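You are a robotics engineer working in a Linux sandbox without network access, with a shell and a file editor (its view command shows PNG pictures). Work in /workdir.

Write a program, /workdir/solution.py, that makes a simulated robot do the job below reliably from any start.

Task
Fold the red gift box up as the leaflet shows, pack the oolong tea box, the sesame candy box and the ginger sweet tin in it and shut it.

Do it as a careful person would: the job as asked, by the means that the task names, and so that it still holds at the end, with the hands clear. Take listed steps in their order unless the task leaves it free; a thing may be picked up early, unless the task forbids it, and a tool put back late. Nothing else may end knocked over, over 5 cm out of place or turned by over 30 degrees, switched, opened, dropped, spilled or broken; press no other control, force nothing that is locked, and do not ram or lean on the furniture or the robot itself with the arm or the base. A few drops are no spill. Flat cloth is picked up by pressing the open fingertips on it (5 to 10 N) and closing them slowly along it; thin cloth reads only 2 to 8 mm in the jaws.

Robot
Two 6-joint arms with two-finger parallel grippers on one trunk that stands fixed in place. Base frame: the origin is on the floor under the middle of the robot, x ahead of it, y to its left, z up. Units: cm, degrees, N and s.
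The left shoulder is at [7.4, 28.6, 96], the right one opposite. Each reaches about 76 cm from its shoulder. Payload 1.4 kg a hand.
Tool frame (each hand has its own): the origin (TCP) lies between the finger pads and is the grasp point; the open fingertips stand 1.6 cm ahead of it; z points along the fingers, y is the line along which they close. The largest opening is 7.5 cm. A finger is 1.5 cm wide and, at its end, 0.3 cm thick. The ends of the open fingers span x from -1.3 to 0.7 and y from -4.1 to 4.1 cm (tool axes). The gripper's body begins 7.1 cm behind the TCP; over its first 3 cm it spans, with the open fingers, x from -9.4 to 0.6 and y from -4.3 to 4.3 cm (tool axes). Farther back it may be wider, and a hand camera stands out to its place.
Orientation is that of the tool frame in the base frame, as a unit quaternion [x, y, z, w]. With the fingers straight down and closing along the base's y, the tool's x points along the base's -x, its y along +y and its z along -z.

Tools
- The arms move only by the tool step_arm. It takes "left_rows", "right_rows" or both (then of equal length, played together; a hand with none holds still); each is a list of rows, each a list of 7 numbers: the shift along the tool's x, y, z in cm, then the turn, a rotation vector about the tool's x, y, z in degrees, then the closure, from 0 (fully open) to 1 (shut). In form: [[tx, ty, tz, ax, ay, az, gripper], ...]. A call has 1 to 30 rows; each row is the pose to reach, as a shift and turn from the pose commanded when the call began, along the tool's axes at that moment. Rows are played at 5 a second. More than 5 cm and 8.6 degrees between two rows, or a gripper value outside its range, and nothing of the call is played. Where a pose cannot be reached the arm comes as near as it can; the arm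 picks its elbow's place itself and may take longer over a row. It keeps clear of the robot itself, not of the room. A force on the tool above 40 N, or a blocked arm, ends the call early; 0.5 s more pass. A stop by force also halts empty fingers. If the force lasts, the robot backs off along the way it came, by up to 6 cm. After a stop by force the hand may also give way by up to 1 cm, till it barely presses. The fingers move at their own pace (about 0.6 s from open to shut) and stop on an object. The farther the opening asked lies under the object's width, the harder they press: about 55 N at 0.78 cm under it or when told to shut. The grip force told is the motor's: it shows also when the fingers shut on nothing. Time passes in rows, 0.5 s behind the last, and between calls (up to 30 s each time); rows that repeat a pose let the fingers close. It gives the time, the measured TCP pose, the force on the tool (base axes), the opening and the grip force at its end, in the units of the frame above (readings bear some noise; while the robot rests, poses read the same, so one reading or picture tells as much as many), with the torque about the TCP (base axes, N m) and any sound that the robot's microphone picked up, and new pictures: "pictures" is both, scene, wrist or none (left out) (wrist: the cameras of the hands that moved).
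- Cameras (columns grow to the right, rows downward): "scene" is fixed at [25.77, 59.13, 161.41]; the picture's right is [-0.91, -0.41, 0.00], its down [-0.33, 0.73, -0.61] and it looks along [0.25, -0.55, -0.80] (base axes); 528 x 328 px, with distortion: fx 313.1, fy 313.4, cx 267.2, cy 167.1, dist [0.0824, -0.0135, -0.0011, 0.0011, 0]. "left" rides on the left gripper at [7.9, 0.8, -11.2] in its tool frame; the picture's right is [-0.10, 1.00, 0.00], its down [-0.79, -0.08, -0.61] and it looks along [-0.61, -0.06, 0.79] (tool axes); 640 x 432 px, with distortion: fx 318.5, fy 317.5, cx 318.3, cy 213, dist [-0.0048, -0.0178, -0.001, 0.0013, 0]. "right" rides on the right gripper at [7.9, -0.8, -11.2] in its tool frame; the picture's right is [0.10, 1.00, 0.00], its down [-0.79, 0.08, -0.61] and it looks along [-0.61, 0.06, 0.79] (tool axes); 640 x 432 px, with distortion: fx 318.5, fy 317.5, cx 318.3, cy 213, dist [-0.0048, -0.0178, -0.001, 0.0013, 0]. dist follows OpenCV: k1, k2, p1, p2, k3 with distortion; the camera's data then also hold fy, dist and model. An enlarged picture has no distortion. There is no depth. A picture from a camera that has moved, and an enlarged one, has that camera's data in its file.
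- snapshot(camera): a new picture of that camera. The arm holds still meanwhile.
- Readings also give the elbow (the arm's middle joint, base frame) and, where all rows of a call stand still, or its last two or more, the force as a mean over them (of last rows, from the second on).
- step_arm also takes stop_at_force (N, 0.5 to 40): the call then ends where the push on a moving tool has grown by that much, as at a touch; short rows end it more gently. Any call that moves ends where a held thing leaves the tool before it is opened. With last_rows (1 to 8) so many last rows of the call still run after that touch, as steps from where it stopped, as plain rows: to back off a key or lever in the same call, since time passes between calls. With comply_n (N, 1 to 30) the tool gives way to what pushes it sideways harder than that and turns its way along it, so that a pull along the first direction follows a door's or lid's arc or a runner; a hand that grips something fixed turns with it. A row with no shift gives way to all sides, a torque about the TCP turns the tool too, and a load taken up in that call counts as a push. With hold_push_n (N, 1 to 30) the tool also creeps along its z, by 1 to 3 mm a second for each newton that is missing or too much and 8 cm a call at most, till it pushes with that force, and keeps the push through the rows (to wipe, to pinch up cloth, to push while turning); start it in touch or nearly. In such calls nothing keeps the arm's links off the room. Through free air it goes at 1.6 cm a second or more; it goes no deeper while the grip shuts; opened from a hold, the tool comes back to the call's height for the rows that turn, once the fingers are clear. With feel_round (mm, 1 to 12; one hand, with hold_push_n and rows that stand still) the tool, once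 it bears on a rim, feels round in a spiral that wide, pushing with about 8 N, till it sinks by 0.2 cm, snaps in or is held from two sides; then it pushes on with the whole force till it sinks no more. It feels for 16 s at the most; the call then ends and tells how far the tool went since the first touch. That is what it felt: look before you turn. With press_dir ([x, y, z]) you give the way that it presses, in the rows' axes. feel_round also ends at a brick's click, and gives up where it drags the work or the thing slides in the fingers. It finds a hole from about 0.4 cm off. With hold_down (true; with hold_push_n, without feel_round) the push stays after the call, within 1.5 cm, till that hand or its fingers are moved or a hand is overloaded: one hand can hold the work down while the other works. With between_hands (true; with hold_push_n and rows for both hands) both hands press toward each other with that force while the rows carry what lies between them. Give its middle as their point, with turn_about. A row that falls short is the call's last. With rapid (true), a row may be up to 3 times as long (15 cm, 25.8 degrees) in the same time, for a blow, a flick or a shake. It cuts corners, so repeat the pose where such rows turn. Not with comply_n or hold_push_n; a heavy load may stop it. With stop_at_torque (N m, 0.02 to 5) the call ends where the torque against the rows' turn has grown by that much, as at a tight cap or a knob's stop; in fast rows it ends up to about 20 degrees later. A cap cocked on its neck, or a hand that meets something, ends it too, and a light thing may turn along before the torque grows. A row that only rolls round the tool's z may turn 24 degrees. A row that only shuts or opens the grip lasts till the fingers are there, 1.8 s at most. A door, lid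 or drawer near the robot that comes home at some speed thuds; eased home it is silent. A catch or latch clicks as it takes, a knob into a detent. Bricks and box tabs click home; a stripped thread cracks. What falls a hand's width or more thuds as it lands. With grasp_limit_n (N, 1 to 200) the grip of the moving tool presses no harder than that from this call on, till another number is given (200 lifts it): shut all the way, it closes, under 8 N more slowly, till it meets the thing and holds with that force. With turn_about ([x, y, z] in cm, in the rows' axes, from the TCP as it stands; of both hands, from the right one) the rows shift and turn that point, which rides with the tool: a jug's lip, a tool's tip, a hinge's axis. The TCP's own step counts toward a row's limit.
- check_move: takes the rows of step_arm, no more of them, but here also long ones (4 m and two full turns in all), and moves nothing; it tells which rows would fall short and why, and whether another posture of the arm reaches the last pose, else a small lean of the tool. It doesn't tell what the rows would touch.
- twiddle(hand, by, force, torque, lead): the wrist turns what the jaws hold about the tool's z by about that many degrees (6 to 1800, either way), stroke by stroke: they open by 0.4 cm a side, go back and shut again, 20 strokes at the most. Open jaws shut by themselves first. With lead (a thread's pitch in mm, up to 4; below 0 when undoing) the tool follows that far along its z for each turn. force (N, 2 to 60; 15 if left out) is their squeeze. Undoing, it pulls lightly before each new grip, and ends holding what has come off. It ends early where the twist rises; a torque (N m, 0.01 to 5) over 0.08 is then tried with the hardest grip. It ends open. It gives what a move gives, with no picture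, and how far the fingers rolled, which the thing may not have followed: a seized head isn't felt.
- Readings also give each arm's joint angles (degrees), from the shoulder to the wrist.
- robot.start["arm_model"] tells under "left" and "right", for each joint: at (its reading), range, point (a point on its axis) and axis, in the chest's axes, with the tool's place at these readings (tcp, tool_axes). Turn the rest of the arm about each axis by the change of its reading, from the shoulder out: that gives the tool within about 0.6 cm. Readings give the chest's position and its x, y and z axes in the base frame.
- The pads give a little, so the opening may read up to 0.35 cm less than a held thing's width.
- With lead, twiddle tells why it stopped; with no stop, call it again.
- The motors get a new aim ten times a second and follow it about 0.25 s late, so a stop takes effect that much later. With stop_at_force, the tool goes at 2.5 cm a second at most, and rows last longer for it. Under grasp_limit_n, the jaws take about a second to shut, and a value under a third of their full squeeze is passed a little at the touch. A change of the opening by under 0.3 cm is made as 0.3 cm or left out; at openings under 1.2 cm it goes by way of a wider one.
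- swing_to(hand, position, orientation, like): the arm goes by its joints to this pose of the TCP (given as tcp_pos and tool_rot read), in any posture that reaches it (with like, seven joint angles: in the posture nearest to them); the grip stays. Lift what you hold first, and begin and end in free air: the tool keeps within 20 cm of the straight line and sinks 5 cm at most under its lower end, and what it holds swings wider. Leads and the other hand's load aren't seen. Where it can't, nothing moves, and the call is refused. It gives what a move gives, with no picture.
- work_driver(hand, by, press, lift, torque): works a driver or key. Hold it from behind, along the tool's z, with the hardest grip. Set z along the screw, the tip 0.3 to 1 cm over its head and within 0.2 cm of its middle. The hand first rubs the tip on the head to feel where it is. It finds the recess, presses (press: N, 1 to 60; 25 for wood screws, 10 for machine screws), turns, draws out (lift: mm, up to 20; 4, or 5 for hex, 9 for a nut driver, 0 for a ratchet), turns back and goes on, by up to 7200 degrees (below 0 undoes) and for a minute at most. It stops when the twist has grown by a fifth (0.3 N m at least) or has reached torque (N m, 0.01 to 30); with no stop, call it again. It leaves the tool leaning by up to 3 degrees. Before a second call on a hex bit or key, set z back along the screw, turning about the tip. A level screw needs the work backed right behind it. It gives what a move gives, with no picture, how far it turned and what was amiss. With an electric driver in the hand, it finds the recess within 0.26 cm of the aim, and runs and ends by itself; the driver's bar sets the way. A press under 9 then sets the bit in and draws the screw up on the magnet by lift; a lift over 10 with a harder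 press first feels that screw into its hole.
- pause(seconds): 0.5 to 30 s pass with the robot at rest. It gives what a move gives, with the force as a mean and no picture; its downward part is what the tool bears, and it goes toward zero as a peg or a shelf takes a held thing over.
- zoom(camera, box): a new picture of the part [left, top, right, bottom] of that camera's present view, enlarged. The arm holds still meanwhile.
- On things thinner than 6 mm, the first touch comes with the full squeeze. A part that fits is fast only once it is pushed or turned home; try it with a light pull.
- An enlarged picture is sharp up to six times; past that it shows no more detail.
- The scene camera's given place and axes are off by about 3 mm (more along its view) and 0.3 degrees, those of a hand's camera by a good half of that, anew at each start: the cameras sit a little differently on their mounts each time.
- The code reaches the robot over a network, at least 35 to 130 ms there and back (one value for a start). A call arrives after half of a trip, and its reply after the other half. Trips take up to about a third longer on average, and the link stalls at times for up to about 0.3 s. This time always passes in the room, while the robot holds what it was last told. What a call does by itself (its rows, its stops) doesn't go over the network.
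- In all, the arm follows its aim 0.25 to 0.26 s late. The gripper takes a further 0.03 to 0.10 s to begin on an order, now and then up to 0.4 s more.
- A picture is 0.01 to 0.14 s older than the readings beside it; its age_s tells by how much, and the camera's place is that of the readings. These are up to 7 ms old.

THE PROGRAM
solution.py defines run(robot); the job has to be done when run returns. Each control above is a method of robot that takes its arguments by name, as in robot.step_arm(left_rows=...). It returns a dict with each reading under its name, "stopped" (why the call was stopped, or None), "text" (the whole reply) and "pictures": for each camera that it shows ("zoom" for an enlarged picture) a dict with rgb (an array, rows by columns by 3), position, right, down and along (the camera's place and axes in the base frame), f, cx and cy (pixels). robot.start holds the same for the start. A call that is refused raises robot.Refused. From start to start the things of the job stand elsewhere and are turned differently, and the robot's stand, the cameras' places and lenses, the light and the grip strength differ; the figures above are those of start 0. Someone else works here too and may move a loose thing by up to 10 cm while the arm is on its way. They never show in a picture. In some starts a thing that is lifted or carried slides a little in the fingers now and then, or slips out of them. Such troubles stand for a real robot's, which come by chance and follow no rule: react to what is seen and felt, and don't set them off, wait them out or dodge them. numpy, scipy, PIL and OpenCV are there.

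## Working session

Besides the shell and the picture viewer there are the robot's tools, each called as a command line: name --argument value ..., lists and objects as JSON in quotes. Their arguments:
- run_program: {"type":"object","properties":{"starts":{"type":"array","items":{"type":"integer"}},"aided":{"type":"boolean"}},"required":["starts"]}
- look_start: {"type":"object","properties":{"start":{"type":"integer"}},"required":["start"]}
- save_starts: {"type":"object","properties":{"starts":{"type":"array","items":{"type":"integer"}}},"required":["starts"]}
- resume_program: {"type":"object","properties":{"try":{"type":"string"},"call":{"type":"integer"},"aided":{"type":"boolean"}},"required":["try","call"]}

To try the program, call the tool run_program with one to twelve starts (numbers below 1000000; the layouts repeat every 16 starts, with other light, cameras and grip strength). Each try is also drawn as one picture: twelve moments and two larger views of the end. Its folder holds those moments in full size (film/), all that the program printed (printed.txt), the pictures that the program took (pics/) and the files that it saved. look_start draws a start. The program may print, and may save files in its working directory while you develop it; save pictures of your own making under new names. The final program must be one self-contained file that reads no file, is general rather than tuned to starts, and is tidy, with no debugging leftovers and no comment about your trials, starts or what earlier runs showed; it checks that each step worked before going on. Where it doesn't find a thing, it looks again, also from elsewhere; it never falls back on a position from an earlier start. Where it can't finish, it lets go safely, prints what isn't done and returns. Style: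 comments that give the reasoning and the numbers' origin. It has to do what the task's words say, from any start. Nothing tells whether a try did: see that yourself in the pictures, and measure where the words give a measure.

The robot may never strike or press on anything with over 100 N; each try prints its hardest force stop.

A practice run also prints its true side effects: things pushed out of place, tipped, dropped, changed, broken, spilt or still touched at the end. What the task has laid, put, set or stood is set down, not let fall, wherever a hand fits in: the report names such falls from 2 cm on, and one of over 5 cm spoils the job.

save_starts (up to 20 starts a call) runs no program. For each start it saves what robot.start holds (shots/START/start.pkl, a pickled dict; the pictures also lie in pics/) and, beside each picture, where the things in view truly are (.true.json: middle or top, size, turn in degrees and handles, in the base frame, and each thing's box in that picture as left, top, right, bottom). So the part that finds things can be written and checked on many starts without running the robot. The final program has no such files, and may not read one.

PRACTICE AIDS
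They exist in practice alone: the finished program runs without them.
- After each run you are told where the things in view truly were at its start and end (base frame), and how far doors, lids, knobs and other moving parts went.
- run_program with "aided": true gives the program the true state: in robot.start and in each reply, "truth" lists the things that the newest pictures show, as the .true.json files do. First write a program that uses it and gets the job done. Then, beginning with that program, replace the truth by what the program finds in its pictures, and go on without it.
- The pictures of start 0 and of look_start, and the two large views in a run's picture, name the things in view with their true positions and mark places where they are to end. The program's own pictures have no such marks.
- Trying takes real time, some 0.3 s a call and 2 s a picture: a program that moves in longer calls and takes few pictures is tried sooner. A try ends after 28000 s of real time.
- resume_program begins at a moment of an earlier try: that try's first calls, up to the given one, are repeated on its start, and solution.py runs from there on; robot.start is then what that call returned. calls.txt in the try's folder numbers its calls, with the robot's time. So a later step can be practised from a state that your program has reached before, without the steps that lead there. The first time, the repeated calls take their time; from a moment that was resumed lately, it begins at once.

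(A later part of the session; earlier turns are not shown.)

```bash
cd /workdir && cat dev.py lg.sh pic.py; ls runs | tail -14; ls runs/076_start6
```

```text
# ================= practice appendix (MODE='truth'|'vision', RESUME=(run,step index), STOP=step index)
import pickle,sys,os,time,copy,traceback
MODE=globals().get('MODE','vision');RESUME=globals().get('RESUME');STOP=globals().get('STOP',99);FILM=globals().get('FILM',0)
np.set_printoptions(precision=1,suppress=True,linewidth=200)
LOG=open('log.txt','w');REC=open('rec.pkl','wb');TRUTH={};LASTPIC=[0];CLOCK=[0,0]
def log(*a):print('%4d %6.1f'%(CLOCK[1],CLOCK[0]),*a,file=LOG,flush=True)
def short(k):return k.replace('left ','L').replace('right ','R').replace(' wall','').replace(' ','')
def where(skip=('<genexpr>','go','move','track','play','see','look','approach','travel','<lambda>','measure','park','call','back_off','wait','where','<listcomp>','<dictcomp>')):
    f=sys._getframe(1)
    while f.f_code.co_name in skip or f.f_code.co_name.startswith('d_'):f=f.f_back
    return f'{f.f_code.co_name}:{f.f_lineno}'
class Spy:
    def __init__(s,r):s.r=r;s.start=r.start;s.Refused=r.Refused;s.note(r.start)
    def note(s,r):
        CLOCK[0]=r.get('t',CLOCK[0])
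        for t in r.get('truth') or []:TRUTH[t['name'].replace('red gift box ','')]=dict(t,t=CLOCK[0],n=CLOCK[1])
    def __getattr__(s,k):
        def call(**kw):
            try:r=getattr(s.r,k)(**kw)
            except s.Refused as e:log('REFUSED',where(),k,str(e)[:300]);raise
            CLOCK[1]+=1;s.note(r)
            extra=[l for l in r['text'].split('\n') if l.strip() and not re.match(r'(t:|left_|right_|chest|scene|left:|right:|zoom|truth|It is shown|pic|left joints allow|right joints allow|stops so far)',l)]
            if k=='step_arm' and (r['stopped'] or extra):log('  !',where(),[h[0] for h in kw if 'rows' in h],r['stopped'] or '',' | '.join(extra)[:230])
            return r
        return call
def true_box(b):
    t=TRUTH['red gift box'];return Box([*t['centre'][:2],b.box.place[2]+wrap(t['yaw']-b.box.place[2])],{k:TRUTH[k]['now'] if k in TRUTH else b.box.angles[k] for k in HINGES})
def meta(v):return dict({k:x for k,x in v.picture.items() if k!='rgb'},hash=int(v.picture['rgb'].sum(dtype=np.int64)),shape=v.picture['rgb'].shape,pivot=v.pivot,prior=v.prior,doubt=v.doubt,gains=v.gains)
_vi=View.__init__
def d_vi(s,picture,gains,*a,**k):_vi(s,picture,gains,*a,**k);s.gains=gains
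View.__init__=d_vi
_follow=follow;BOT=[None]
def follow(box,views,hinges,moved):
    b=BOT[0];prior=box.copy();w=where(skip=('follow','see','approach','measure','<lambda>'));T=None
    if TRUTH:b.view('scene');T=true_box(b)
    stale=[k for k in HINGES if k not in TRUTH or TRUTH[k]['t']<CLOCK[0]-1.5] if T else []
    pickle.dump(dict(kind='box',n=CLOCK[1],where=w,prior=(prior.place,prior.angles),hinges=hinges,moved=moved,views=[meta(v) for v in views],truth=T and (T.place,T.angles),stale=stale,
                     tilt=T and TRUTH['red gift box'].get('tilt'),q={h:b.joints(h) for h in END},closure=dict(b.closure),offset=copy.deepcopy(b.offset)),REC);REC.flush()
    if MODE=='truth':
        box.place=T.place;box.angles.update({k:T.angles[k] for k in HINGES if k not in stale})
        for v in views[1:]:register(box,v)
    else:_follow(box,views,hinges,moved)
    txt=' '.join('%s=%.0f%s'%(short(k),box.angles[k],'' if MODE=='truth' or not T else '(%s%.0f)'%('~'*(k in stale),T.angles[k]))+'~'*(k in stale and MODE=='truth') for k in HINGES
                 if k in hinges or T and abs(T.angles[k]-prior.angles[k])>3.5 and k not in stale)
    log('see',w,box.place,('err %s'%(box.place-T.place) if MODE!='truth' else '')+(' tilt %s'%TRUTH['red gift box'].get('tilt'))*bool(TRUTH['red gift box'].get('tilt')) if T else '',txt,'hits',[v.hits for v in views])
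_fb=find_blank
def find_blank(b):
    ok=_fb(b);log('blank',ok,b.box and b.box.place,true_box(b).place if TRUTH and b.box else '','tray',b.tray,'edge',b.edge)
    if MODE=='truth':b.box.place=true_box(b).place
    return ok
_fi=fit_item
def fit_item(item,view):
    before=item.place.copy();ok=_fi(item,view);t=TRUTH.get(item.name)
    pickle.dump(dict(kind='item',n=CLOCK[1],name=item.name,prior=before,views=[meta(view)],truth=t),REC);REC.flush()
    log('item',where(skip=('fit_item',)),item.name[:6],ok,item.place,'moved',item.place-before,t and (t['centre'],t['yaw'],t.get('tilt')));return ok
_learn=Bot.learn
def d_learn(b,hand,view):
    _learn(b,hand,view);d=view.error-view.prior
    if view.hits<=30 or np.abs(d[:3]).max()>.7:log('  learn',where(),hand,'hits',view.hits,d)
Bot.learn=d_learn
_go=Bot.go
def d_go(b,goals,**kw):
    try:return _go(b,goals,**kw)
    finally:
        if b.box:
            log('    go',where(),*['%s tip %s goal %s F %s w %.2f'%(h[0],b.tip(h),b.box.R.T@(b.goal[h].p+b.goal[h].R@TIP-b.box.origin),b.box.R.T@b.now[h+'_force'],b.width(h)) for h in goals if b.box])
            if TRUTH and FILM and where().split(':')[0] in FILM and CLOCK[0]>LASTPIC[0]+1.5:LASTPIC[0]=CLOCK[0];b.view('scene');log('      ',' '.join('%s=%.0f'%(short(k),x['now']) for k,x in TRUTH.items() if 'now' in x and abs(x['now']-b.box.angles.get(k,0))>2),true_box(b).place,TRUTH['red gift box'].get('tilt'))
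Bot.go=d_go
_bp=Bot.best_place
def d_bp(b,*a):p=_bp(b,*a);log('place',where(),p);return p
Bot.best_place=d_bp
_co=carry_out;STEP=[0]
def carry_out(b,step,*a):
    i=STEP[0];STEP[0]+=1
    if RESUME and i<RESUME[1]:return
    if i>=STOP:raise Stuck('practice stop')
    g=b.grip and {k:(v if k!='box' else (v.place,v.angles)) for k,v in b.grip.__dict__.items() if k!='b'}
    st={k:v for k,v in b.__dict__.items() if k not in('robot','now','arm','box','grip','goal')}
    pickle.dump((st,MODEL[0],b.box and (b.box.place,b.box.angles),g,{h:x.__dict__ for h,x in b.goal.items()},TRUTH,CLOCK),open(f'step{i}.pkl','wb'))
    log('=== STEP',i,step.__name__,*[getattr(x,'name',x) for x in a],'real %.0f'%(time.time()-T0))
    try:_co(b,step,*a)
    except Exception as e:log('FAILED',repr(e)[:200]);raise
_init=Bot.__init__;MODEL=[None];T0=time.time()
def d_init(b,robot):
    BOT[0]=b
    if not RESUME:MODEL[0]={k:robot.start[k] for k in('arm_model','chest position')};return _init(b,robot)
    st,MODEL[0],box,g,goal,tr,ck=pickle.load(open(f'/workdir/runs/{RESUME[0]}/step{RESUME[1]}.pkl','rb'))
    robot.start={**robot.start,**MODEL[0],'pictures':{'scene':st['scene']}};now=dict(robot.start)
    if 'left_tcp_pos' not in now:robot.start.update(robot.r.pause(seconds=.5));robot.start['pictures']={'scene':st['scene']};ck[1]+=1
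    _init(b,robot);b.__dict__.update(st);b.box=box and Box(*box);CLOCK[1]=ck[1]
    if TRUTH or MODE=='truth':
        for k,v in tr.items():TRUTH.setdefault(k,v)
    if g:b.grip=Grip.__new__(Grip);b.grip.__dict__.update(g,b=b,box=Box(*g['box']))
    for h,x in goal.items():b.goal[h]=Goal.__new__(Goal);b.goal[h].__dict__.update(x)
Bot.__init__=d_init
_run=run
def run(robot):
    try:_run(Spy(robot))
    except Exception:log(traceback.format_exc()[-900:]);raise
    log('=== END real %.0f'%(time.time()-T0))
#!/bin/bash
# lg.sh RUN [from-step [to-step]]   X=exclude pattern
R=/workdir/runs/$1; [ -d $R ] || R=$(ls -d /workdir/runs/$1* | tail -1); echo $R
awk -v a=${2:-0} -v b=${3:-99} '/=== STEP/{s=$5} s>=a&&s<=b' $R/log.txt | grep -v "'\]  [a-z]* joints allow" | grep -v "\]  stops so far" | grep -v "${X:-zzzz}" | sed 's/  */ /g; s/ hits.*//; s/\[ /[/g; s/\. / /g; s/\.\]/]/g' | awk '{$2="";print}' | cut -c1-${W:-170} | head -${N:-120}
"""pic.py RUN cols width t0:t1[:cam] ... | n numbers: pictures of the records with those call numbers"""
import sys,pickle,glob,os,numpy as np,cv2
def run_dir(r):return sorted(glob.glob(f'/workdir/runs/{r}*'))[-1] if not os.path.isdir(f'/workdir/runs/{r}') else f'/workdir/runs/{r}'
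def records(r):
    d=run_dir(r);f=open(d+'/rec.pkl','rb');R=[]
    while f.peek(1):R.append(pickle.load(f))
    if not os.path.exists(d+'/hash.pkl'):pickle.dump({int(cv2.imread(p).sum(dtype=np.int64)):p for p in glob.glob(d+'/pics/*.png')},open(d+'/hash.pkl','wb'))
    H=pickle.load(open(d+'/hash.pkl','rb'))
    for x in R:
        x['run']=os.path.basename(d)
        for v in x['views']:v['file']=H.get(v['hash'])
    return R
def mosaic(ims,cols,w):
    h=int(w*.66);W=np.zeros((h*((len(ims)+cols-1)//cols),w*cols,3),np.uint8)
    for i,(t,im) in enumerate(ims):
        k=min(w/im.shape[1],h/im.shape[0]);im=cv2.resize(im,None,fx=k,fy=k,interpolation=cv2.INTER_AREA if k<1 else cv2.INTER_CUBIC)[:h,:w].copy();cv2.putText(im,t,(3,13),0,.45,(255,255,0),1)
        W[h*(i//cols):h*(i//cols)+im.shape[0],w*(i%cols):w*(i%cols)+im.shape[1]]=im
    cv2.imwrite('/workdir/v.png',W)
if __name__=='__main__':
    ims=[]
    for a in sys.argv[3:]:
        if not a[0].isdigit() or '_' in a:R=records(a);continue
        n,_,k=a.partition('.');x=min(R,key=lambda x:abs(x['n']-int(n)))
        ims+=[(f"{x['run'][4:]} {x['n']}",cv2.imread(v['file'])) for i,v in enumerate(x['views']) if k=='' or i==int(k)]
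    mosaic(ims,int(sys.argv[1]),int(sys.argv[2]))
075_start4
075_start6
076_start0
076_start1
076_start11
076_start12
076_start13
076_start14
076_start15
076_start3
076_start4
076_start6
076_start7
076_start9
calls.txt
film
film.png
log.txt
pics
printed.txt
rec.pkl
solution.py
step0.pkl
step1.pkl
step2.pkl
step3.pkl
step4.pkl
```

```bash
cd /workdir && for s in 6 15 14 9 0 3; do X='learn\|park\|survey' N=26 W=200 ./lg.sh 076_start$s 0 0; done
```

```text
/workdir/runs/076_start6
0  === STEP 0 lay_out real 0
7  blank True [36.1 28.6 -51.9] [37 29 -52] tray [52 -17 136] edge 21.5
7  place lay_out:1073 [45 13 0]
8  go drag:1063 l tip [-13.6 14 5.2] goal [-13.8 14.6 4.1] F [-0.4 -2.1 1.1] w 0.00 r tip [18.1 -8.7 5.1] goal [17.8 -8.7 4.4] F [0.8 -5.5 -0.1] w 0.00
9  go drag:1064 l tip [-13.6 14.4 0.9] goal [-13.7 14.2 0 ] F [-0.7 0.4 8.4] w 0.00 r tip [18 -8.6 0.6] goal [18 -8.5 0 ] F [1 -2.2 7.6] w 0.00
10  go drag:1065 l tip [-8.4 9.9 0.8] goal [-8.4 6.2 0 ] F [-5 4.4 7.1] w 0.00 r tip [24.6 -2 0.7] goal [25.9 -1.5 0 ] F [-1.6 -7 8.2] w 0.00
11  go drag:1066 l tip [-7.4 7.4 0.8] goal [-8 3.4 0 ] F [-2.2 6.6 10.1] w 0.00 r tip [26.5 -1 0.8] goal [27.3 -1 0 ] F [-0.1 -2.3 4.6] w 0.00
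12  go drag:1067 l tip [-10.1 5.8 8.7] goal [-10.3 6 9 ] F [-0.1 -0 -0.5] w 0.00 r tip [27.6 -2.4 8.3] goal [27.8 -2.3 9 ] F [-0.6 0.6 -0.2] w 0.00
16  blank True [40.5 21.8 -31.6] [41.4 22.2 -31 ] tray [52 -17 136] edge 21.5
17  go drag:1063 l tip [-11 26.6 5.1] goal [-11 27.2 4.4] F [-0.5 -1.8 0.5] w 0.00 r tip [0.1 -14.6 4.6] goal [0.6 -13.5 4.6] F [0.5 3.4 -0.7] w 0.00
18  go drag:1064 l tip [-10.8 26.7 0.6] goal [-11.1 26.8 0 ] F [-1.7 -4.1 6.2] w 0.00 r tip [0 -14.7 0.6] goal [0 -14.7 0 ] F [0.3 -3.6 6.3] w 0.00
19  go drag:1065 l tip [-11.3 15.2 0.4] goal [-13.5 11.1 0 ] F [0.4 8.4 7.1] w 0.00 r tip [13.3 -16 0.8] goal [14.4 -16.9 0 ] F [-3.6 -3.1 5.9] w 0.00
20  go drag:1066 l tip [-11.4 12.9 0.4] goal [-14.2 8.3 0 ] F [1.3 9.5 6.8] w 0.00 r tip [14.8 -16.6 0.8] goal [15.4 -17.8 0 ] F [0.3 3.6 5.2] w 0.00
21  go drag:1067 l tip [-15.4 11.1 8.7] goal [-15.5 11.2 9 ] F [0.5 -0.2 -2.3] w 0.00 r tip [15.2 -18.7 8.5] goal [15.4 -18.6 9 ] F [0.7 -0.8 -0.6] w 0.00
25  blank True [45.7 13.2 -7.8] [46.5 13.6 -8 ] tray [52 -17 136] edge 21.5
26  go drag:1063 l tip [10.8 26.8 5.1] goal [11.3 26.8 4.3] F [-7.9 -1.5 0.6] w 0.00 r tip [-17.8 -8 5.3] goal [-17.1 -7.6 4.7] F [0.1 0.1 0.1] w 0.00
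27  go drag:1064 l tip [11.2 26.9 0.8] goal [11.1 26.8 0 ] F [1.8 1 8.4] w 0.00 r tip [-17.9 -8.2 0.8] goal [-18 -8.5 0 ] F [-0.9 -1.6 7.2] w 0.00
28  go drag:1065 l tip [6.4 26.7 0.7] goal [4.4 25.9 0 ] F [7.7 3.5 4 ] w 0.00 r tip [-17.2 -9.1 0.8] goal [-16.9 -10.1 0 ] F [-2.5 -0.2 7.3] w 0.00
29  go drag:1066 l tip [4.9 26.4 0.7] goal [2.5 25.1 0 ] F [9 4.6 2.2] w 0.00 r tip [-17.1 -10.2 0.8] goal [-16.5 -11.2 0 ] F [-1.8 3.9 7.5] w 0.00
30  go drag:1067 l tip [5.7 27.1 8.4] goal [5.8 27.3 9 ] F [1.8 -0.1 -1.2] w 0.00 r tip [-18.1 -11.8 8.7] goal [-18.1 -11.7 9 ] F [0.2 0.3 -0.8] w 0.00
34  blank True [44.8 13.1 -0.4] [45.7 13.5 0 ] tray [52 -17 136] edge 21.5
35  go lay_out:1084 l tip [-13.3 24.5 20.2] goal [-12.8 25.2 20.8] F [2.7 -0.1 1.1] w 0.00
36  go lay_out:1084 r tip [-13.6 -43.4 20.4] goal [-13.1 -43.9 21.5] F [2.5 0.4 0.1] w 0.00
/workdir/runs/076_start15
0  === STEP 0 lay_out real 0
7  blank True [48.7 10.5 4.2] [48.7 10.7 4 ] tray [47 -20 28] edge 21.5
7  place lay_out:1073 [45 17 0]
8  go drag:1063 l tip [-11 27 5.2] goal [-11.4 26.7 4.7] F [-0.3 0.7 0.8] w 0.00 r tip [-0 -15 5] goal [-0.4 -14.5 4.1] F [2.9 1.1 -0.1] w 0.00
9  go drag:1064 l tip [-11 27.1 0.5] goal [-11.1 26.8 0 ] F [-1.5 -0.8 7.8] w 0.00 r tip [0.2 -14.5 1.1] goal [0 -14.7 0 ] F [2.9 1.1 8.3] w 0.00
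10  go drag:1065 l tip [-11 29.5 0.6] goal [-10.9 32.8 0 ] F [0.1 -5.9 6.8] w 0.00 r tip [-1.8 -9.7 1.2] goal [-4.1 -6.1 0 ] F [1.6 -8.8 9.8] w 0.00
11  go drag:1066 l tip [-11.2 31.3 0.6] goal [-10.9 34.8 0 ] F [0.7 -7.5 6.9] w 0.00 r tip [-3.8 -6.6 1.3] goal [-6 -4 0] F [4.6 -3.9 9.4] w 0.00
12  go drag:1067 l tip [-12.3 33.9 8.6] goal [-12.4 34 9 ] F [0.7 -0.1 -0.2] w 0.00 r tip [-4.4 -8.2 8.2] goal [-4.3 -8.1 9 ] F [1.4 0.9 -1.7] w 0.00
16  blank True [46.6 15.7 -3.6] [46.6 16 -4 ] tray [47 -20 28] edge 21.5
17  go drag:1063 l tip [-11.3 27.1 5.1] goal [-11.2 26.5 5.1] F [-1.3 -1.3 -0.5] w 0.00 r tip [-0.1 -14.4 5.3] goal [0.3 -14.4 5 ] F [1.8 4 0.4] w 0.00
18  go drag:1064 l tip [-10.9 27 0 ] goal [-11.1 26.8 0 ] F [-0.7 0.3 6.3] w 0.00 r tip [-0.3 -14.8 0.3] goal [-0 -14.7 0 ] F [-1.4 -1.7 7.6] w 0.00
19  go drag:1065 l tip [-11.2 26.7 0.1] goal [-12.9 25.8 0 ] F [5.1 2.2 4.6] w 0.00 r tip [-0.8 -13.9 0.4] goal [-0.8 -11.8 0 ] F [0.4 -7.1 7.2] w 0.00
20  go drag:1066 l tip [-12 26.4 0 ] goal [-14.6 24.9 0 ] F [4.6 1.6 4.3] w 0.00 r tip [-0.8 -13.8 0.4] goal [-0.8 -9.8 0 ] F [2.8 -9 9 ] w 0.00
21  go drag:1067 l tip [-14.7 26.5 8.7] goal [-14.6 26.8 9 ] F [-1.1 -0.8 0 ] w 0.00 r tip [-0.7 -13.9 8.5] goal [-0.6 -13.8 9 ] F [-2.9 -0.1 -0.6] w 0.00
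25  blank True [46.6 15.7 -3.6] [46.6 16 -4 ] tray [47 -20 28] edge 21.5
26  go drag:1063 l tip [-11.6 26.9 5.1] goal [-11.2 26.4 5.1] F [-1.4 -0.4 0.6] w 0.00 r tip [0.1 -14.4 5.5] goal [0.4 -14.4 5 ] F [-0.7 -0.2 0.8] w 0.00
27  go drag:1064 l tip [-11 27 0] goal [-11.1 26.8 0 ] F [-0.2 0.2 6.9] w 0.00 r tip [-0.2 -14.8 0.3] goal [0 -14.7 0 ] F [1.9 1 6.7] w 0.00
28  go drag:1065 l tip [-11.5 26.7 0.1] goal [-12.9 25.8 0 ] F [6.1 3.1 6.2] w 0.00 r tip [-0.6 -14.2 0.4] goal [-0.8 -11.8 0 ] F [1.5 -7.9 7.9] w 0.00
29  go drag:1066 l tip [-11.9 26.4 0 ] goal [-14.3 24.9 0 ] F [5.3 2.9 5.5] w 0.00 r tip [-0.6 -14 0.4] goal [-1 -9.8 0 ] F [-0.1 -11.3 9.4] w 0.00
30  go drag:1067 l tip [-14.7 26.8 8.8] goal [-14.6 26.8 9 ] F [-0 0.2 -0.2] w 0.00 r tip [-0.6 -14.1 8.8] goal [-0.6 -13.8 9 ] F [2.9 2.6 0 ] w 0.00
34  blank True [46.6 15.7 -3.6] [46.6 16 -4 ] tray [47 -20 28] edge 21.5
35  go drag:1063 l tip [-11.2 26.9 5.3] goal [-11.2 26.5 5.1] F [-2.8 -1.3 0.3] w 0.00 r tip [0.1 -14.7 5.5] goal [0.4 -14.4 5 ] F [0.8 1.8 0.2] w 0.00
36  go drag:1064 l tip [-11 27 0.1] goal [-11.1 26.8 0 ] F [0.1 0.7 8.1] w 0.00 r tip [-0.3 -14.8 0.3] goal [0 -14.7 0 ] F [-3.5 -3.6 5.6] w 0.00
37  go drag:1065 l tip [-11.3 26.6 0.1] goal [-12.9 25.8 0 ] F [4.9 2.9 6.7] w 0.00 r tip [-0.7 -14.2 0.4] goal [-0.8 -11.8 0 ] F [1.2 -7.6 6.3] w 0.00
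38  go drag:1066 l tip [-11.9 26.3 0.1] goal [-14.4 25 0 ] F [6.7 2.7 4.3] w 0.00 r tip [-0.7 -13.9 0.4] goal [-0.9 -9.8 0 ] F [-0.8 -10.9 7.8] w 0.00
39  go drag:1067 l tip [-14.7 26.5 8.7] goal [-14.6 26.8 9 ] F [-0.5 -0.1 -0.3] w 0.00 r tip [-0.6 -14 8.2] goal [-0.6 -13.8 9 ] F [-2.2 -2.5 -0.4] w 0.00
/workdir/runs/076_start14
0  === STEP 0 lay_out real 0
7  blank True [35.3 17.7 -97.9] [35.1 17.5 -98 ] tray [34 -27 104] edge 16.5
7  place lay_out:1073 [45 13 0]
8  go drag:1063 l tip [-17.9 8.3 5 ] goal [-17.9 8.1 4.9] F [0.5 -1 0.7] w 0.00 r tip [18.3 8.3 5 ] goal [18.4 8.9 4.9] F [3.2 -2.5 -0.1] w 0.00
9  go drag:1064 l tip [-18 8.6 0 ] goal [-18 8.5 0 ] F [0.2 -1.3 7.5] w 0.00 r tip [17.9 8.5 0.3] goal [18 8.5 0 ] F [2.7 -2.4 6.2] w 0.00
10  go drag:1065 l tip [-17.6 0.8 0 ] goal [-17.9 -2 0 ] F [-0.6 4.2 5 ] w 0.00 r tip [17.2 8.8 0.2] goal [11 14.3 0 ] F [9.1 -5.4 15.9] w 0.00
11  go drag:1066 l tip [-17.9 -0.9 0.1] goal [-18.3 -4 0 ] F [-0.4 4.6 0.7] w 0.00 r tip [16.7 9.3 0 ] goal [8.7 16 0 ] F [13.9 -12 12.5] w 0.00
12  go drag:1067 l tip [-19.6 -1.5 8.6] goal [-19.9 -1.4 9 ] F [-0.5 3.6 -1.4] w 0.00 r tip [11.5 15.9 8.3] goal [11.5 16.3 9 ] F [-0.3 -1 -1.6] w 0.00
16  blank True [31 16.6 -82.4] [30.8 16.3 -82 ] tray [34 -27 104] edge 16.5
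17  go drag:1063 l tip [-18 8.5 5.2] goal [-18.2 7.9 4.9] F [-0.2 0.4 0.4] w 0.00 r tip [18.3 8.5 4.7] goal [17.9 8.7 5.3] F [1.8 -3.2 -0.4] w 0.00
18  go drag:1064 l tip [-18 8.8 0.1] goal [-18 8.5 0 ] F [0.2 2.2 4.8] w 0.00 r tip [18.2 8.3 0 ] goal [18 8.5 0 ] F [-0.4 -0.5 6.1] w 0.00
19  go drag:1065 l tip [-17.4 8.2 0.1] goal [-16.9 4.8 0 ] F [-3.4 5.1 6.1] w 0.00 r tip [17.8 8.9 -0.1] goal [15 14.2 0 ] F [6.8 -12 12 ] w 0.00
20  go drag:1066 l tip [-16.4 6.5 0.1] goal [-16.2 2.7 0 ] F [-2.6 6.5 6.5] w 0.00 r tip [17.4 9.5 -0.2] goal [13.3 16.5 0 ] F [8 -14.2 12.2] w 0.00
21  go drag:1067 l tip [-18.6 5.6 8.8] goal [-18.6 5.8 9 ] F [0.1 -1.7 -1.5] w 0.00 r tip [15.7 15.6 8.4] goal [15.9 16 9 ] F [0.1 -1.5 -0.4] w 0.00
25  blank True [30.4 16 -79.8] [30.2 15.8 -80 ] tray [34 -27 104] edge 16.5
26  go drag:1063 l tip [-11.1 26.6 5.2] goal [-11.1 26.3 4.8] F [-1.3 -5.2 2.1] w 0.00 r tip [13.7 14.2 5.5] goal [13.5 14.3 5.5] F [-0.5 0.7 0.3] w 0.00
27  go drag:1064 l tip [-11.1 26.6 0.3] goal [-11.1 26.8 0 ] F [-0.2 -2 5.6] w 0.00 r tip [14 13.9 0.1] goal [13.7 14.2 0 ] F [-0.8 0.7 5.5] w 0.00
28  go drag:1065 l tip [-12.7 26.2 0.2] goal [-15.1 24.9 0 ] F [5.1 3.1 6.2] w 0.00 r tip [12.6 15 0.1] goal [8.6 19.2 0 ] F [7.1 -6.6 15.9] w 0.00
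29  go drag:1066 l tip [-15.1 25.2 0.3] goal [-17.3 23.6 0 ] F [3.3 5.5 6.6] w 0.00 r tip [8.9 19.6 0.3] goal [7 21.5 0 ] F [6 -8.5 11.5] w 0.00
30  go drag:1067 l tip [-16.8 25.2 8.6] goal [-17 25.5 9 ] F [-0.3 -3.6 -1.4] w 0.00 r tip [10.2 19.9 8.3] goal [10.4 20.2 9 ] F [5 -5.5 -1.5] w 0.00
34  blank True [32.5 15.8 -67.9] [32.3 15.6 -68 ] tray [34 -27 104] edge 16.5
35  go drag:1063 l tip [-11.1 26.9 5.6] goal [-11.2 26.5 5 ] F [0.1 -0.3 0.7] w 0.00 r tip [18 -8.7 4.7] goal [18.1 -8.4 4.9] F [-0.1 1.2 -0.6] w 0.00
36  go drag:1064 l tip [-11.1 26.5 0.1] goal [-11.1 26.8 0 ] F [-1.5 -2 6.2] w 0.00 r tip [17.9 -8.4 0 ] goal [18 -8.5 0 ] F [0.8 0.1 6.6] w 0.00
37  go drag:1065 l tip [-19.1 19.5 0.1] goal [-20.6 15.9 0 ] F [2.3 6.4 4.8] w 0.00 r tip [20.2 17.2 0.4] goal [21.2 18 0 ] F [2.6 -8.5 8.2] w 0.00
38  go drag:1066 l tip [-19.9 17.7 0.1] goal [-21.4 14.1 0 ] F [1.7 6.3 5.4] w 0.00 r tip [20.4 18.6 0.4] goal [22.1 18.8 0 ] F [-0.3 -1.4 4.2] w 0.00
39  go drag:1067 l tip [-22.3 15.1 8.7] goal [-22.5 15.2 9 ] F [0.1 -0.3 -0.3] w 0.00 r tip [23 18.1 8.1] goal [23.1 18.3 9 ] F [0.9 -7.3 -1 ] w 0.00
/workdir/runs/076_start9
0  === STEP 0 lay_out real 0
7  blank True [42.9 26.1 -74.3] [43.3 26.1 -74 ] tray [40 -18 48] edge 21.5
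7  place lay_out:1073 [45 15 6]
8  go drag:1063 l tip [-13.7 14 5.1] goal [-13.3 14.3 4.4] F [0.1 -0.8 0.4] w 0.00 r tip [18.2 -8.7 5.1] goal [17.6 -8.6 5.5] F [3 -5.1 0.1] w 0.00
9  go drag:1064 l tip [-13.8 14.3 0.6] goal [-13.7 14.2 0 ] F [0.8 2.5 7.7] w 0.00 r tip [18.2 -8.8 0.1] goal [18 -8.5 0 ] F [-0.5 1.9 7.4] w 0.00
10  go drag:1065 l tip [-12.4 5.4 0.6] goal [-12.6 3.5 0 ] F [-0.6 3.6 5.8] w 0.00 r tip [22 2.8 0.5] goal [22.6 3.4 0 ] F [-0.8 1.6 1.2] w 0.00
11  go drag:1066 l tip [-12.4 3.3 0.6] goal [-12.7 1.5 0 ] F [-0.5 5.5 6.4] w 0.00 r tip [22.2 3.6 0.5] goal [23.2 3.9 0 ] F [0.4 -2.7 4.5] w 0.00
12  go drag:1067 l tip [-14.1 2.7 8.8] goal [-14.4 2.7 9 ] F [-0.2 2.1 -1.1] w 0.00 r tip [24.6 3 8.3] goal [24.6 3.1 9 ] F [-0.5 0.2 -1.2] w 0.00
16  blank True [41.5 21.6 -41.2] [41.9 21.6 -41 ] tray [40 -18 48] edge 21.5
17  go drag:1063 l tip [-10.9 26.9 5.1] goal [-11 27 4.8] F [0.7 -1.7 0.5] w 0.00 r tip [0.3 -14.7 4.6] goal [-0 -13.9 5.2] F [0.3 0.8 -0.9] w 0.00
18  go drag:1064 l tip [-11.1 26.7 0.3] goal [-11.1 26.8 0 ] F [0.9 2 6.6] w 0.00 r tip [0.3 -14.7 0.4] goal [0 -14.7 0 ] F [-0.6 1.9 7.6] w 0.00
19  go drag:1065 l tip [-17.2 11.2 -0 ] goal [-18.5 7.6 0 ] F [-0.7 6.1 6 ] w 0.00 r tip [15.7 -11.9 0.6] goal [16 -11.6 0 ] F [-1 -6.7 6.7] w 0.00
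20  go drag:1066 l tip [-17.7 8.8 -0 ] goal [-18.9 4.9 0 ] F [-1.4 8 6 ] w 0.00 r tip [16.4 -11.7 0.5] goal [16.2 -11.4 0 ] F [-1.9 -8.5 9.5] w 0.00
21  go drag:1067 l tip [-20.4 7 8.8] goal [-20.5 7.2 9 ] F [0.4 -0.8 -1 ] w 0.00 r tip [17.2 -13.1 8.5] goal [17.4 -13 9 ] F [0.4 -0.3 -0.8] w 0.00
25  blank True [42.3 14.2 -6.7] [42.7 14.3 -7 ] tray [40 -18 48] edge 21.5
26  go drag:1063 l tip [10.6 26.7 5.4] goal [11.2 26.5 4.7] F [2.1 0.3 -0.7] w 0.00 r tip [-0.2 -14.7 4.6] goal [0.7 -14.1 5.1] F [2 1.3 -1 ] w 0.00
27  go drag:1064 l tip [10.7 26.7 0.3] goal [11.1 26.8 0 ] F [0.4 -0.5 7.4] w 0.00 r tip [-0.1 -14.7 0.2] goal [0 -14.7 0 ] F [-3.9 -3.3 5.4] w 0.00
28  go drag:1065 l tip [7.4 27.5 0.2] goal [5.6 28.1 0 ] F [3.8 -0.3 4.6] w 0.00 r tip [1 -14.2 0.3] goal [5.1 -11.4 0 ] F [-6.9 -2.5 12 ] w 0.00
29  go drag:1066 l tip [5.6 28 0.3] goal [3.9 28.7 0 ] F [7.3 0.5 4 ] w 0.00 r tip [1.9 -13.5 0.2] goal [6.8 -9.2 0 ] F [-10.3 -10.6 11.1] w 0.00
30  go drag:1067 l tip [6.8 29.3 8.4] goal [7 29.6 9 ] F [-3.7 -1.8 -0.4] w 0.00 r tip [5.3 -13.3 8.5] goal [5.5 -13.3 9 ] F [-3.5 -2.5 -1.4] w 0.00
34  blank True [41.5 14.6 -1.6] [41.9 14.6 -2 ] tray [40 -18 48] edge 21.5
35  go drag:1063 l tip [11.2 26.8 5.4] goal [11.5 26.8 5.1] F [-1.8 -0.6 0.4] w 0.00 r tip [0.1 -14.9 4.9] goal [0.8 -14.2 5.1] F [3.9 3.5 -0.8] w 0.00
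36  go drag:1064 l tip [10.7 26.7 -0 ] goal [11.1 26.8 0 ] F [0.5 0.5 5.1] w 0.00 r tip [-0.1 -15 0.3] goal [-0 -14.7 0 ] F [1.5 0.6 6.2] w 0.00
37  go drag:1065 l tip [9.9 26.9 -0 ] goal [8.9 27.2 0 ] F [2.6 -2.4 3.6] w 0.00 r tip [0.8 -14.7 0.2] goal [4.9 -12.1 0 ] F [-2.9 -2.3 11.3] w 0.00
38  go drag:1066 l tip [9.5 27.1 -0 ] goal [7.9 27.6 0 ] F [5.7 -0.6 1.9] w 0.00 r tip [1.5 -14.2 0.2] goal [6.8 -10 0 ] F [-12.8 -10.3 14.3] w 0.00
39  go drag:1067 l tip [10.2 28.4 8.4] goal [10.3 28.6 9 ] F [-1.4 -2.1 -1.8] w 0.00 r tip [5 -14.2 8.6] goal [5.1 -14 9 ] F [-0.7 -0.9 -1.3] w 0.00
/workdir/runs/076_start0
0  === STEP 0 lay_out real 0
7  blank True [48.1 7.6 -5.5] [48 7.3 -5 ] tray [48 -30 124] edge 21.5
7  place lay_out:1073 [45 13 0]
8  go drag:1063 l tip [11.1 27 5.3] goal [11.6 26.9 5.7] F [-2.2 0.1 0.7] w 0.00 r tip [-17.9 -8.8 5.2] goal [-17.2 -8.7 5.4] F [-2.5 -4.2 0.4] w 0.00
9  go drag:1064 l tip [10.8 26.9 -0 ] goal [11.1 26.8 0 ] F [-3.1 -0.1 6.3] w 0.00 r tip [-18 -8.5 -0.3] goal [-18 -8.5 0 ] F [-0.3 0.6 4.3] w 0.00
10  go drag:1065 l tip [4.7 30.7 -0.1] goal [3.7 31.8 0 ] F [4.4 -0.8 5.4] w 0.00 r tip [-19.7 -3.6 -0.2] goal [-19.4 -3.1 0 ] F [0.3 -2.6 5.9] w 0.00
11  go drag:1066 l tip [3.5 31.9 -0.1] goal [2.7 32.9 0 ] F [3.6 -1 4.8] w 0.00 r tip [-19.8 -2.6 -0.2] goal [-19.1 -2.6 0 ] F [-1.5 -4.6 3.7] w 0.00
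12  go drag:1067 l tip [5 32.7 8.4] goal [5.2 33.1 9 ] F [-2.4 -1 -1.2] w 0.00 r tip [-20.8 -4.8 8.5] goal [-20.7 -4.6 9 ] F [0.2 -0.3 -0.8] w 0.00
16  blank True [45.6 12.3 0.9] [45.6 12.2 1 ] tray [48 -30 124] edge 21.5
17  go lay_out:1084 l tip [-13 26 20.6] goal [-13 26.1 19.6] F [1.8 0.2 1.1] w 0.00
18  go lay_out:1084 r tip [-14.1 -41.8 20.3] goal [-13.9 -41.5 20.3] F [2.3 0.2 0.6] w 0.00
/workdir/runs/076_start3
0  === STEP 0 lay_out real 0
7  blank True [49.1 13 10.2] [49.9 13.1 10 ] tray [48 -11 100] edge 20.5
7  place lay_out:1073 [44 17 -6]
8  go drag:1063 l tip [10.7 27 5.1] goal [11.7 26.8 4.9] F [-2.3 -0.4 0.5] w 0.00 r tip [-18.1 -8.7 5.1] goal [-17.1 -8.3 5.1] F [-1.1 -1.1 0.6] w 0.00
9  go drag:1064 l tip [10.9 26.9 0.4] goal [11.1 26.8 0 ] F [1.1 0.2 8.4] w 0.00 r tip [-17.9 -8.5 0.2] goal [-18 -8.5 0 ] F [-2.6 -2.3 6.4] w 0.00
10  go drag:1065 l tip [10.8 26.8 0.4] goal [10.5 26.6 0 ] F [-0.5 0.9 3.3] w 0.00 r tip [-20.6 -1.5 0.4] goal [-20.6 -1.3 0 ] F [-2.7 -2.3 9 ] w 0.00
11  go drag:1066 l tip [10.8 26.8 0.4] goal [10.3 26.5 0 ] F [2.6 0.5 6.8] w 0.00 r tip [-21.3 -0.8 0.4] goal [-20.6 -1.1 0 ] F [-2.7 -3.6 6.4] w 0.00
12  go drag:1067 l tip [12.2 27.4 8.4] goal [12.3 27.5 9 ] F [-3.3 -0.7 -2.5] w 0.00 r tip [-22.4 -2.6 8.5] goal [-22.3 -2.5 9 ] F [-0.6 0.4 -0.7] w 0.00
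16  blank True [47.2 14.9 2.3] [48.1 15 2 ] tray [48 -11 100] edge 20.5
17  go drag:1063 l tip [-11 26.7 4.8] goal [-10.4 27.4 5 ] F [1.3 -0.3 -0.2] w 0.00 r tip [0.1 -14.6 5.1] goal [0.8 -13.7 6.1] F [3.2 2.6 -0.5] w 0.00
18  go drag:1064 l tip [-10.9 26.8 -0.1] goal [-11.1 26.8 0 ] F [-0.8 -0.6 5.4] w 0.00 r tip [-0.5 -14.9 -0.3] goal [0 -14.7 0 ] F [0.5 0.5 5 ] w 0.00
19  go drag:1065 l tip [-10 27.3 -0.1] goal [-9.8 28.9 0 ] F [-0.5 -3.4 5.9] w 0.00 r tip [-4.9 -10.5 -0.2] goal [-5.8 -10.4 0 ] F [0.5 -4.4 5.5] w 0.00
20  go drag:1066 l tip [-10 28.4 -0 ] goal [-9.6 30.4 0 ] F [-2.2 -4.3 5.5] w 0.00 r tip [-6.6 -9.9 -0.1] goal [-6.7 -10.3 0 ] F [4 1 2.6] w 0.00
21  go drag:1067 l tip [-11.4 29.9 8.7] goal [-11.3 30.2 9 ] F [-0.3 -0.8 -0.1] w 0.00 r tip [-6.2 -12.4 8.4] goal [-6.1 -12.4 9 ] F [-1.9 -1.5 -1.1] w 0.00
25  blank True [44.3 16.8 -7.9] [45.1 16.8 -8 ] tray [48 -11 100] edge 20.5
26  go lay_out:1084 l tip [-15.7 19.2 20.2] goal [-15.6 19.7 20.5] F [1.6 1.8 -0.3] w 0.00
27  go lay_out:1084 r tip [-6.3 -48.2 20.3] goal [-5.7 -47.9 20.3] F [2.3 0.5 0.7] w 0.00
```

```bash
cd /workdir && for s in 1 4 7 12; do X='learn\|park\|survey\|:1063\|:1067' N=14 W=200 ./lg.sh 076_start$s 0 0; done; X='learn\|park\|survey\|:1063\|:1067' N=30 W=200 ./lg.sh 076_start11 0 0 | tail -16
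```

```text
/workdir/runs/076_start1
0  === STEP 0 lay_out real 0
7  blank True [32.7 17.5 -101.2] [33.3 17.7 -101 ] tray [46 -16 16] edge 16.5
7  place lay_out:1073 [41 20 0]
9  go drag:1064 l tip [-18.1 8.5 0.1] goal [-18 8.5 0 ] F [-0.6 -0 6.5] w 0.00 r tip [18 8.6 0.9] goal [18 8.5 0 ] F [-0.9 0.9 9.2] w 0.00
10  go drag:1065 l tip [-18.9 1.4 0 ] goal [-18.6 -2.4 0 ] F [0 5.7 4.6] w 0.00 r tip [17.5 8.7 0.8] goal [10.1 14.4 0 ] F [10.2 -5.4 17.3] w 0.00
11  go drag:1066 l tip [-19 -0.9 0.1] goal [-18.7 -4.4 0 ] F [0.1 5.3 5.8] w 0.00 r tip [17.4 8.7 0.9] goal [7.7 16 0 ] F [17.9 -10.3 18.4] w 0.00
16  blank True [29.2 17.2 -89 ] [29.8 17.4 -89 ] tray [46 -16 16] edge 16.5
18  go drag:1064 l tip [-18.1 8.8 0 ] goal [-18 8.5 0 ] F [0.2 -0.3 5.3] w 0.00 r tip [18.2 8.4 0.2] goal [18 8.5 0 ] F [2.8 -2.8 5.4] w 0.00
19  go drag:1065 l tip [-18.2 8.1 -0 ] goal [-18.5 3.9 0 ] F [1.5 5.3 6.4] w 0.00 r tip [17.8 8.6 0.1] goal [13.2 14.1 0 ] F [9.7 -10.3 13.4] w 0.00
20  go drag:1066 l tip [-18.5 6.8 -0.1] goal [-18.6 1.9 0 ] F [0.3 7.5 5.3] w 0.00 r tip [17.6 8.7 0.1] goal [11.2 16.1 0 ] F [12.2 -13 14.2] w 0.00
25  blank True [28.9 17.2 -88 ] [29.5 17.4 -88 ] tray [46 -16 16] edge 16.5
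27  go drag:1064 l tip [-18.1 8.8 -0 ] goal [-18 8.5 0 ] F [0.5 -0.1 6.3] w 0.00 r tip [18.1 8.4 0.2] goal [18 8.5 0 ] F [-1.1 1.9 6.9] w 0.00
28  go drag:1065 l tip [-18.1 8.1 -0.1] goal [-18.4 4.1 0 ] F [1.4 5 4 ] w 0.00 r tip [17.8 8.7 0.1] goal [13.2 14.1 0 ] F [6 -5.9 13.4] w 0.00
29  go drag:1066 l tip [-18.5 6.8 -0.1] goal [-18.7 2.1 0 ] F [1.2 7.5 7.1] w 0.00 r tip [17.6 8.7 0.1] goal [11.3 16.2 0 ] F [12.3 -14.1 14.6] w 0.00
/workdir/runs/076_start4
0  === STEP 0 lay_out real 0
7  blank True [36.2 15.9 -87.2] [36.2 15.2 -87 ] tray [49 -21 100] edge 22.5
7  place lay_out:1073 [45 13 0]
9  go drag:1064 l tip [-13.9 13.9 -0.2] goal [-13.7 14.2 0 ] F [0.1 -0 4.3] w 0.00 r tip [17.8 -8.3 0.6] goal [18 -8.5 0 ] F [-0.7 1.6 9.4] w 0.00
10  go drag:1065 l tip [-14.2 1.4 -0.1] goal [-14.8 0.6 0 ] F [-0.1 3 4.1] w 0.00 r tip [13.5 18.4 1.3] goal [14.6 20 0 ] F [3.6 -7.4 9.7] w 0.00
11  go drag:1066 l tip [-14.3 1.2 -0.1] goal [-15.3 -0.1 0 ] F [1.2 4 4 ] w 0.00 r tip [12.9 20.2 1.4] goal [15.6 21.7 0 ] F [2.2 -8.9 8.6] w 0.00
16  blank True [44.3 15.2 -26 ] [44.3 14.7 -26 ] tray [49 -21 100] edge 22.5
18  go drag:1064 l tip [-11.3 26.6 -0.4] goal [-11.1 26.8 0 ] F [-2.9 -3.2 2.8] w 0.00 r tip [-0 -14.9 0.3] goal [-0 -14.7 0 ] F [-0.1 -0.9 7 ] w 0.00
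19  go drag:1065 l tip [-17.7 19.5 -0.3] goal [-18.4 17.7 0 ] F [1.9 7 2.7] w 0.00 r tip [2.3 -14.8 0.2] goal [6.9 -12.6 0 ] F [-6.6 -5.1 9.8] w 0.00
20  go drag:1066 l tip [-18.6 18.3 -0.3] goal [-19 15.9 0 ] F [1.4 8.3 2.5] w 0.00 r tip [3.3 -14.7 0.1] goal [8.8 -11.9 0 ] F [-9.9 -9.1 10.4] w 0.00
25  blank True [43.1 13.2 -5.4] [43.1 12.7 -5 ] tray [49 -21 100] edge 22.5
27  go drag:1064 l tip [10.5 26.7 -0.4] goal [11.1 26.8 0 ] F [-1.8 -0.7 5.5] w 0.00 r tip [0 -14.8 0.2] goal [0 -14.7 0 ] F [0.8 0.1 6.6] w 0.00
28  go drag:1065 l tip [9.4 26.6 -0.4] goal [9 26.8 0 ] F [2.6 -1.4 4.4] w 0.00 r tip [0.3 -14.8 0.1] goal [3 -12.2 0 ] F [-6.4 -6.5 8.5] w 0.00
29  go drag:1066 l tip [9.4 26.7 -0.4] goal [8.7 27.1 0 ] F [3.1 -0.6 3.4] w 0.00 r tip [0.4 -14.7 0 ] goal [4.8 -10 0 ] F [-12.3 -10.2 11.4] w 0.00
/workdir/runs/076_start7
0  === STEP 0 lay_out real 0
7  blank True [43.2 8.9 -132.9] [42.9 9 -133 ] tray [39 -26 132] edge 21.5
7  place lay_out:1073 [47 14 0]
9  go drag:1064 l tip [-18.1 -8.6 0.4] goal [-18 -8.5 0 ] F [-0.2 0.5 7.1] w 0.00 r tip [17.9 8.6 0.2] goal [18 8.5 0 ] F [-2.2 0.8 6.7] w 0.00
10  go drag:1065 l tip [-18.7 -9.2 0.4] goal [-20.3 -10.5 0 ] F [4.2 2.4 6 ] w 0.00 r tip [15.1 5.4 0.3] goal [12.9 3.7 0 ] F [7.1 4.4 6.3] w 0.00
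11  go drag:1066 l tip [-19.3 -9.7 0.3] goal [-21.8 -11.8 0 ] F [5.3 3.1 5.5] w 0.00 r tip [14.1 4.4 0.3] goal [11.3 2.5 0 ] F [9 5.1 8.2] w 0.00
16  blank True [43.7 11.1 -138.2] [43.4 11.3 -138 ] tray [39 -26 132] edge 21.5
18  go drag:1064 l tip [-18 -8.7 0.2] goal [-18 -8.5 0 ] F [-2.3 1.4 8.4] w 0.00 r tip [14 14.1 -0.2] goal [13.7 14.2 0 ] F [-0.3 -0.5 6.5] w 0.00
19  go drag:1065 l tip [-18.1 -8.9 0.2] goal [-18.1 -9.4 0 ] F [-1.3 2.4 3.8] w 0.00 r tip [12.7 12.5 -0.1] goal [10.3 11.4 0 ] F [8.1 3.8 8.3] w 0.00
20  go drag:1066 l tip [-18.1 -9 0.3] goal [-18.1 -9.9 0 ] F [-1.1 3.7 5.8] w 0.00 r tip [11.8 11.8 -0.2] goal [8.1 10.6 0 ] F [10.8 3.5 7.8] w 0.00
25  blank True [43.9 12.7 -140.2] [43.6 12.9 -140 ] tray [39 -26 132] edge 21.5
27  go drag:1064 l tip [-17.9 8.3 0.4] goal [-18 8.5 0 ] F [3.9 -6.1 7.1] w 0.00 r tip [18 8.6 -0.1] goal [18 8.5 0 ] F [0.3 1.1 4.5] w 0.00
28  go drag:1065 l tip [-14.9 -9.5 0.2] goal [-14 -12.1 0 ] F [-3.6 4.9 4.4] w 0.00 r tip [13 12.4 -0.2] goal [1.1 17.5 0 ] F [18.6 -4.4 16.9] w 0.00
29  ! drag:1066 ['l', 'r'] stopped in row 1 (right hand): the arm was blocked (hand on something outside); the commanded pose is now the measured one stopped in row 1 (right hand): the arm was blocked
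/workdir/runs/076_start12
0  === STEP 0 lay_out real 0
7  blank True [44.3 18.3 -86.3] [44.1 18.2 -86 ] tray [63 -24 16] edge 31.5
7  place lay_out:1073 [45 13 0]
9  go drag:1064 l tip [-13.8 14.1 0.4] goal [-13.7 14.2 0 ] F [-0.1 2.7 7.6] w 0.00 r tip [18.4 -8.9 -0.5] goal [18 -8.5 0 ] F [2.2 -0.9 5.4] w 0.00
10  go drag:1065 l tip [-14.4 3.7 0.3] goal [-14.9 -0.4 0 ] F [-0.3 6.3 5.2] w 0.00 r tip [18.4 8.1 0.1] goal [19 8.9 0 ] F [1.9 -2.5 3.2] w 0.00
11  go drag:1066 l tip [-14.5 1.9 0.3] goal [-15.2 -2.4 0 ] F [0.2 5.8 5.3] w 0.00 r tip [18.6 9.1 0.1] goal [19.7 9.7 0 ] F [1 -2.6 2.1] w 0.00
16  blank True [43.9 14 -44.2] [43.9 13.8 -44 ] tray [63 -24 16] edge 31.5
18  go drag:1064 l tip [-11.1 26.6 0.2] goal [-11.1 26.8 0 ] F [0.9 1.4 5.4] w 0.00 r tip [-0 -15 -0.1] goal [0 -14.7 0 ] F [0.5 -2 7.4] w 0.00
19  go drag:1065 l tip [-20.7 14.8 -0 ] goal [-23.3 12.1 0 ] F [3.1 5.1 7.2] w 0.00 r tip [5.7 -12.1 -0.1] goal [10.2 -8.9 0 ] F [-6.3 -5.7 8 ] w 0.00
20  go drag:1066 l tip [-22.1 12.9 -0 ] goal [-24.6 10.5 0 ] F [5.5 5.6 4.8] w 0.00 r tip [7.6 -11.1 -0.2] goal [12.1 -8.1 0 ] F [-5.9 -8.5 8.3] w 0.00
25  blank True [47.2 13.2 -31.2] [47.1 13.1 -31 ] tray [63 -24 16] edge 31.5
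27  go drag:1064 l tip [-11.2 26.8 0.3] goal [-11.1 26.8 0 ] F [1 0.9 5.9] w 0.00 r tip [-0 -14.9 -0.2] goal [-0 -14.7 0 ] F [-0.9 2 5.6] w 0.00
28  go drag:1065 l tip [-19.4 18.6 0.1] goal [-23.1 16 0 ] F [5.7 5.2 5.5] w 0.00 r tip [0.8 -15.1 -0.3] goal [4.8 -12.1 0 ] F [-6.2 -6.8 8.2] w 0.00
29  go drag:1066 l tip [-21.3 16.8 0.1] goal [-24.6 14.6 0 ] F [3.3 2.7 8.3] w 0.00 r tip [1.2 -14.8 -0.4] goal [6.2 -10.6 0 ] F [-8.5 -12.1 8.6] w 0.00
34  blank True [53.1 8.7 -45.1] [52.5 8.9 -45 ] tray [57 -29 84] edge 27.5
36  go drag:1064 l tip [-11.1 27 1.1] goal [-11.1 26.8 0 ] F [-2.3 -4.2 7.4] w 0.00 r tip [0 -15.1 -0.1] goal [0 -14.7 0 ] F [-0.3 0.8 5.7] w 0.00
37  go drag:1065 l tip [-29 13.6 0.6] goal [-33 9.1 0 ] F [5 5.7 7.3] w 0.00 r tip [-0.1 -14.7 -0.1] goal [0.8 -11.4 0 ] F [1.1 -7.4 8.4] w 0.00
38  go drag:1066 l tip [-30.6 11.7 0.5] goal [-34.2 7.4 0 ] F [5.4 5.5 7 ] w 0.00 r tip [-0.2 -14.2 -0.2] goal [1 -8.8 0 ] F [0.1 -14.3 10 ] w 0.00
43  blank True [53.1 8.7 -45.1] [52.5 8.9 -45 ] tray [57 -29 84] edge 27.5
45  go drag:1064 l tip [-11.1 27 1.1] goal [-11.1 26.8 0 ] F [-3.7 -4.5 10 ] w 0.00 r tip [0.1 -15 -0.1] goal [0 -14.7 0 ] F [-0.5 1.3 6.5] w 0.00
46  go drag:1065 l tip [-28.8 13.9 0.6] goal [-33 9.1 0 ] F [5.2 6.4 6.7] w 0.00 r tip [-0 -14.7 -0.1] goal [0.8 -11.4 0 ] F [1.1 -7.6 8.9] w 0.00
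47  go drag:1066 l tip [-30.4 11.9 0.5] goal [-34.1 7.3 0 ] F [4.9 6.2 7.9] w 0.00 r tip [-0.1 -14.3 -0.2] goal [0.9 -8.7 0 ] F [1.6 -13.6 9.8] w 0.00
52  blank True [53.1 8.7 -45.1] [52.5 8.9 -45 ] tray [57 -29 84] edge 27.5
54  go drag:1064 l tip [-11.2 27 1.1] goal [-11.1 26.8 0 ] F [-1.5 -2.2 8.5] w 0.00 r tip [0.1 -15.2 -0.1] goal [0 -14.7 0 ] F [-0.1 -0.2 5.1] w 0.00
55  go drag:1065 l tip [-29.2 13.1 0.5] goal [-33 9.1 0 ] F [3.4 4.4 9.1] w 0.00 r tip [-0.1 -14.8 -0.1] goal [0.8 -11.4 0 ] F [1.1 -7 8.4] w 0.00
56  go drag:1066 l tip [-30.8 11.4 0.5] goal [-34.3 7.5 0 ] F [5.5 5.4 6.5] w 0.00 r tip [-0.1 -14.2 -0.2] goal [0.9 -8.7 0 ] F [1.3 -12.5 10.8] w 0.00
61  blank True [53.1 8.7 -45.1] [52.5 8.9 -45 ] tray [57 -29 84] edge 27.5
63  go drag:1064 l tip [-11 26.9 1.1] goal [-11.1 26.8 0 ] F [-3.4 -4.4 9.3] w 0.00 r tip [0.1 -15 -0.1] goal [-0 -14.7 0 ] F [0.3 -0.3 9.4] w 0.00
64  go drag:1065 l tip [-29 13.7 0.5] goal [-33 9.1 0 ] F [4.8 6.1 8.3] w 0.00 r tip [-0.1 -14.7 -0.1] goal [0.8 -11.4 0 ] F [1.1 -5.7 9 ] w 0.00
65  go drag:1066 l tip [-30.5 11.9 0.5] goal [-34.1 7.3 0 ] F [4.2 6.9 7.5] w 0.00 r tip [-0.1 -14.2 -0.2] goal [1 -8.7 0 ] F [0.7 -10.9 9.5] w 0.00
```

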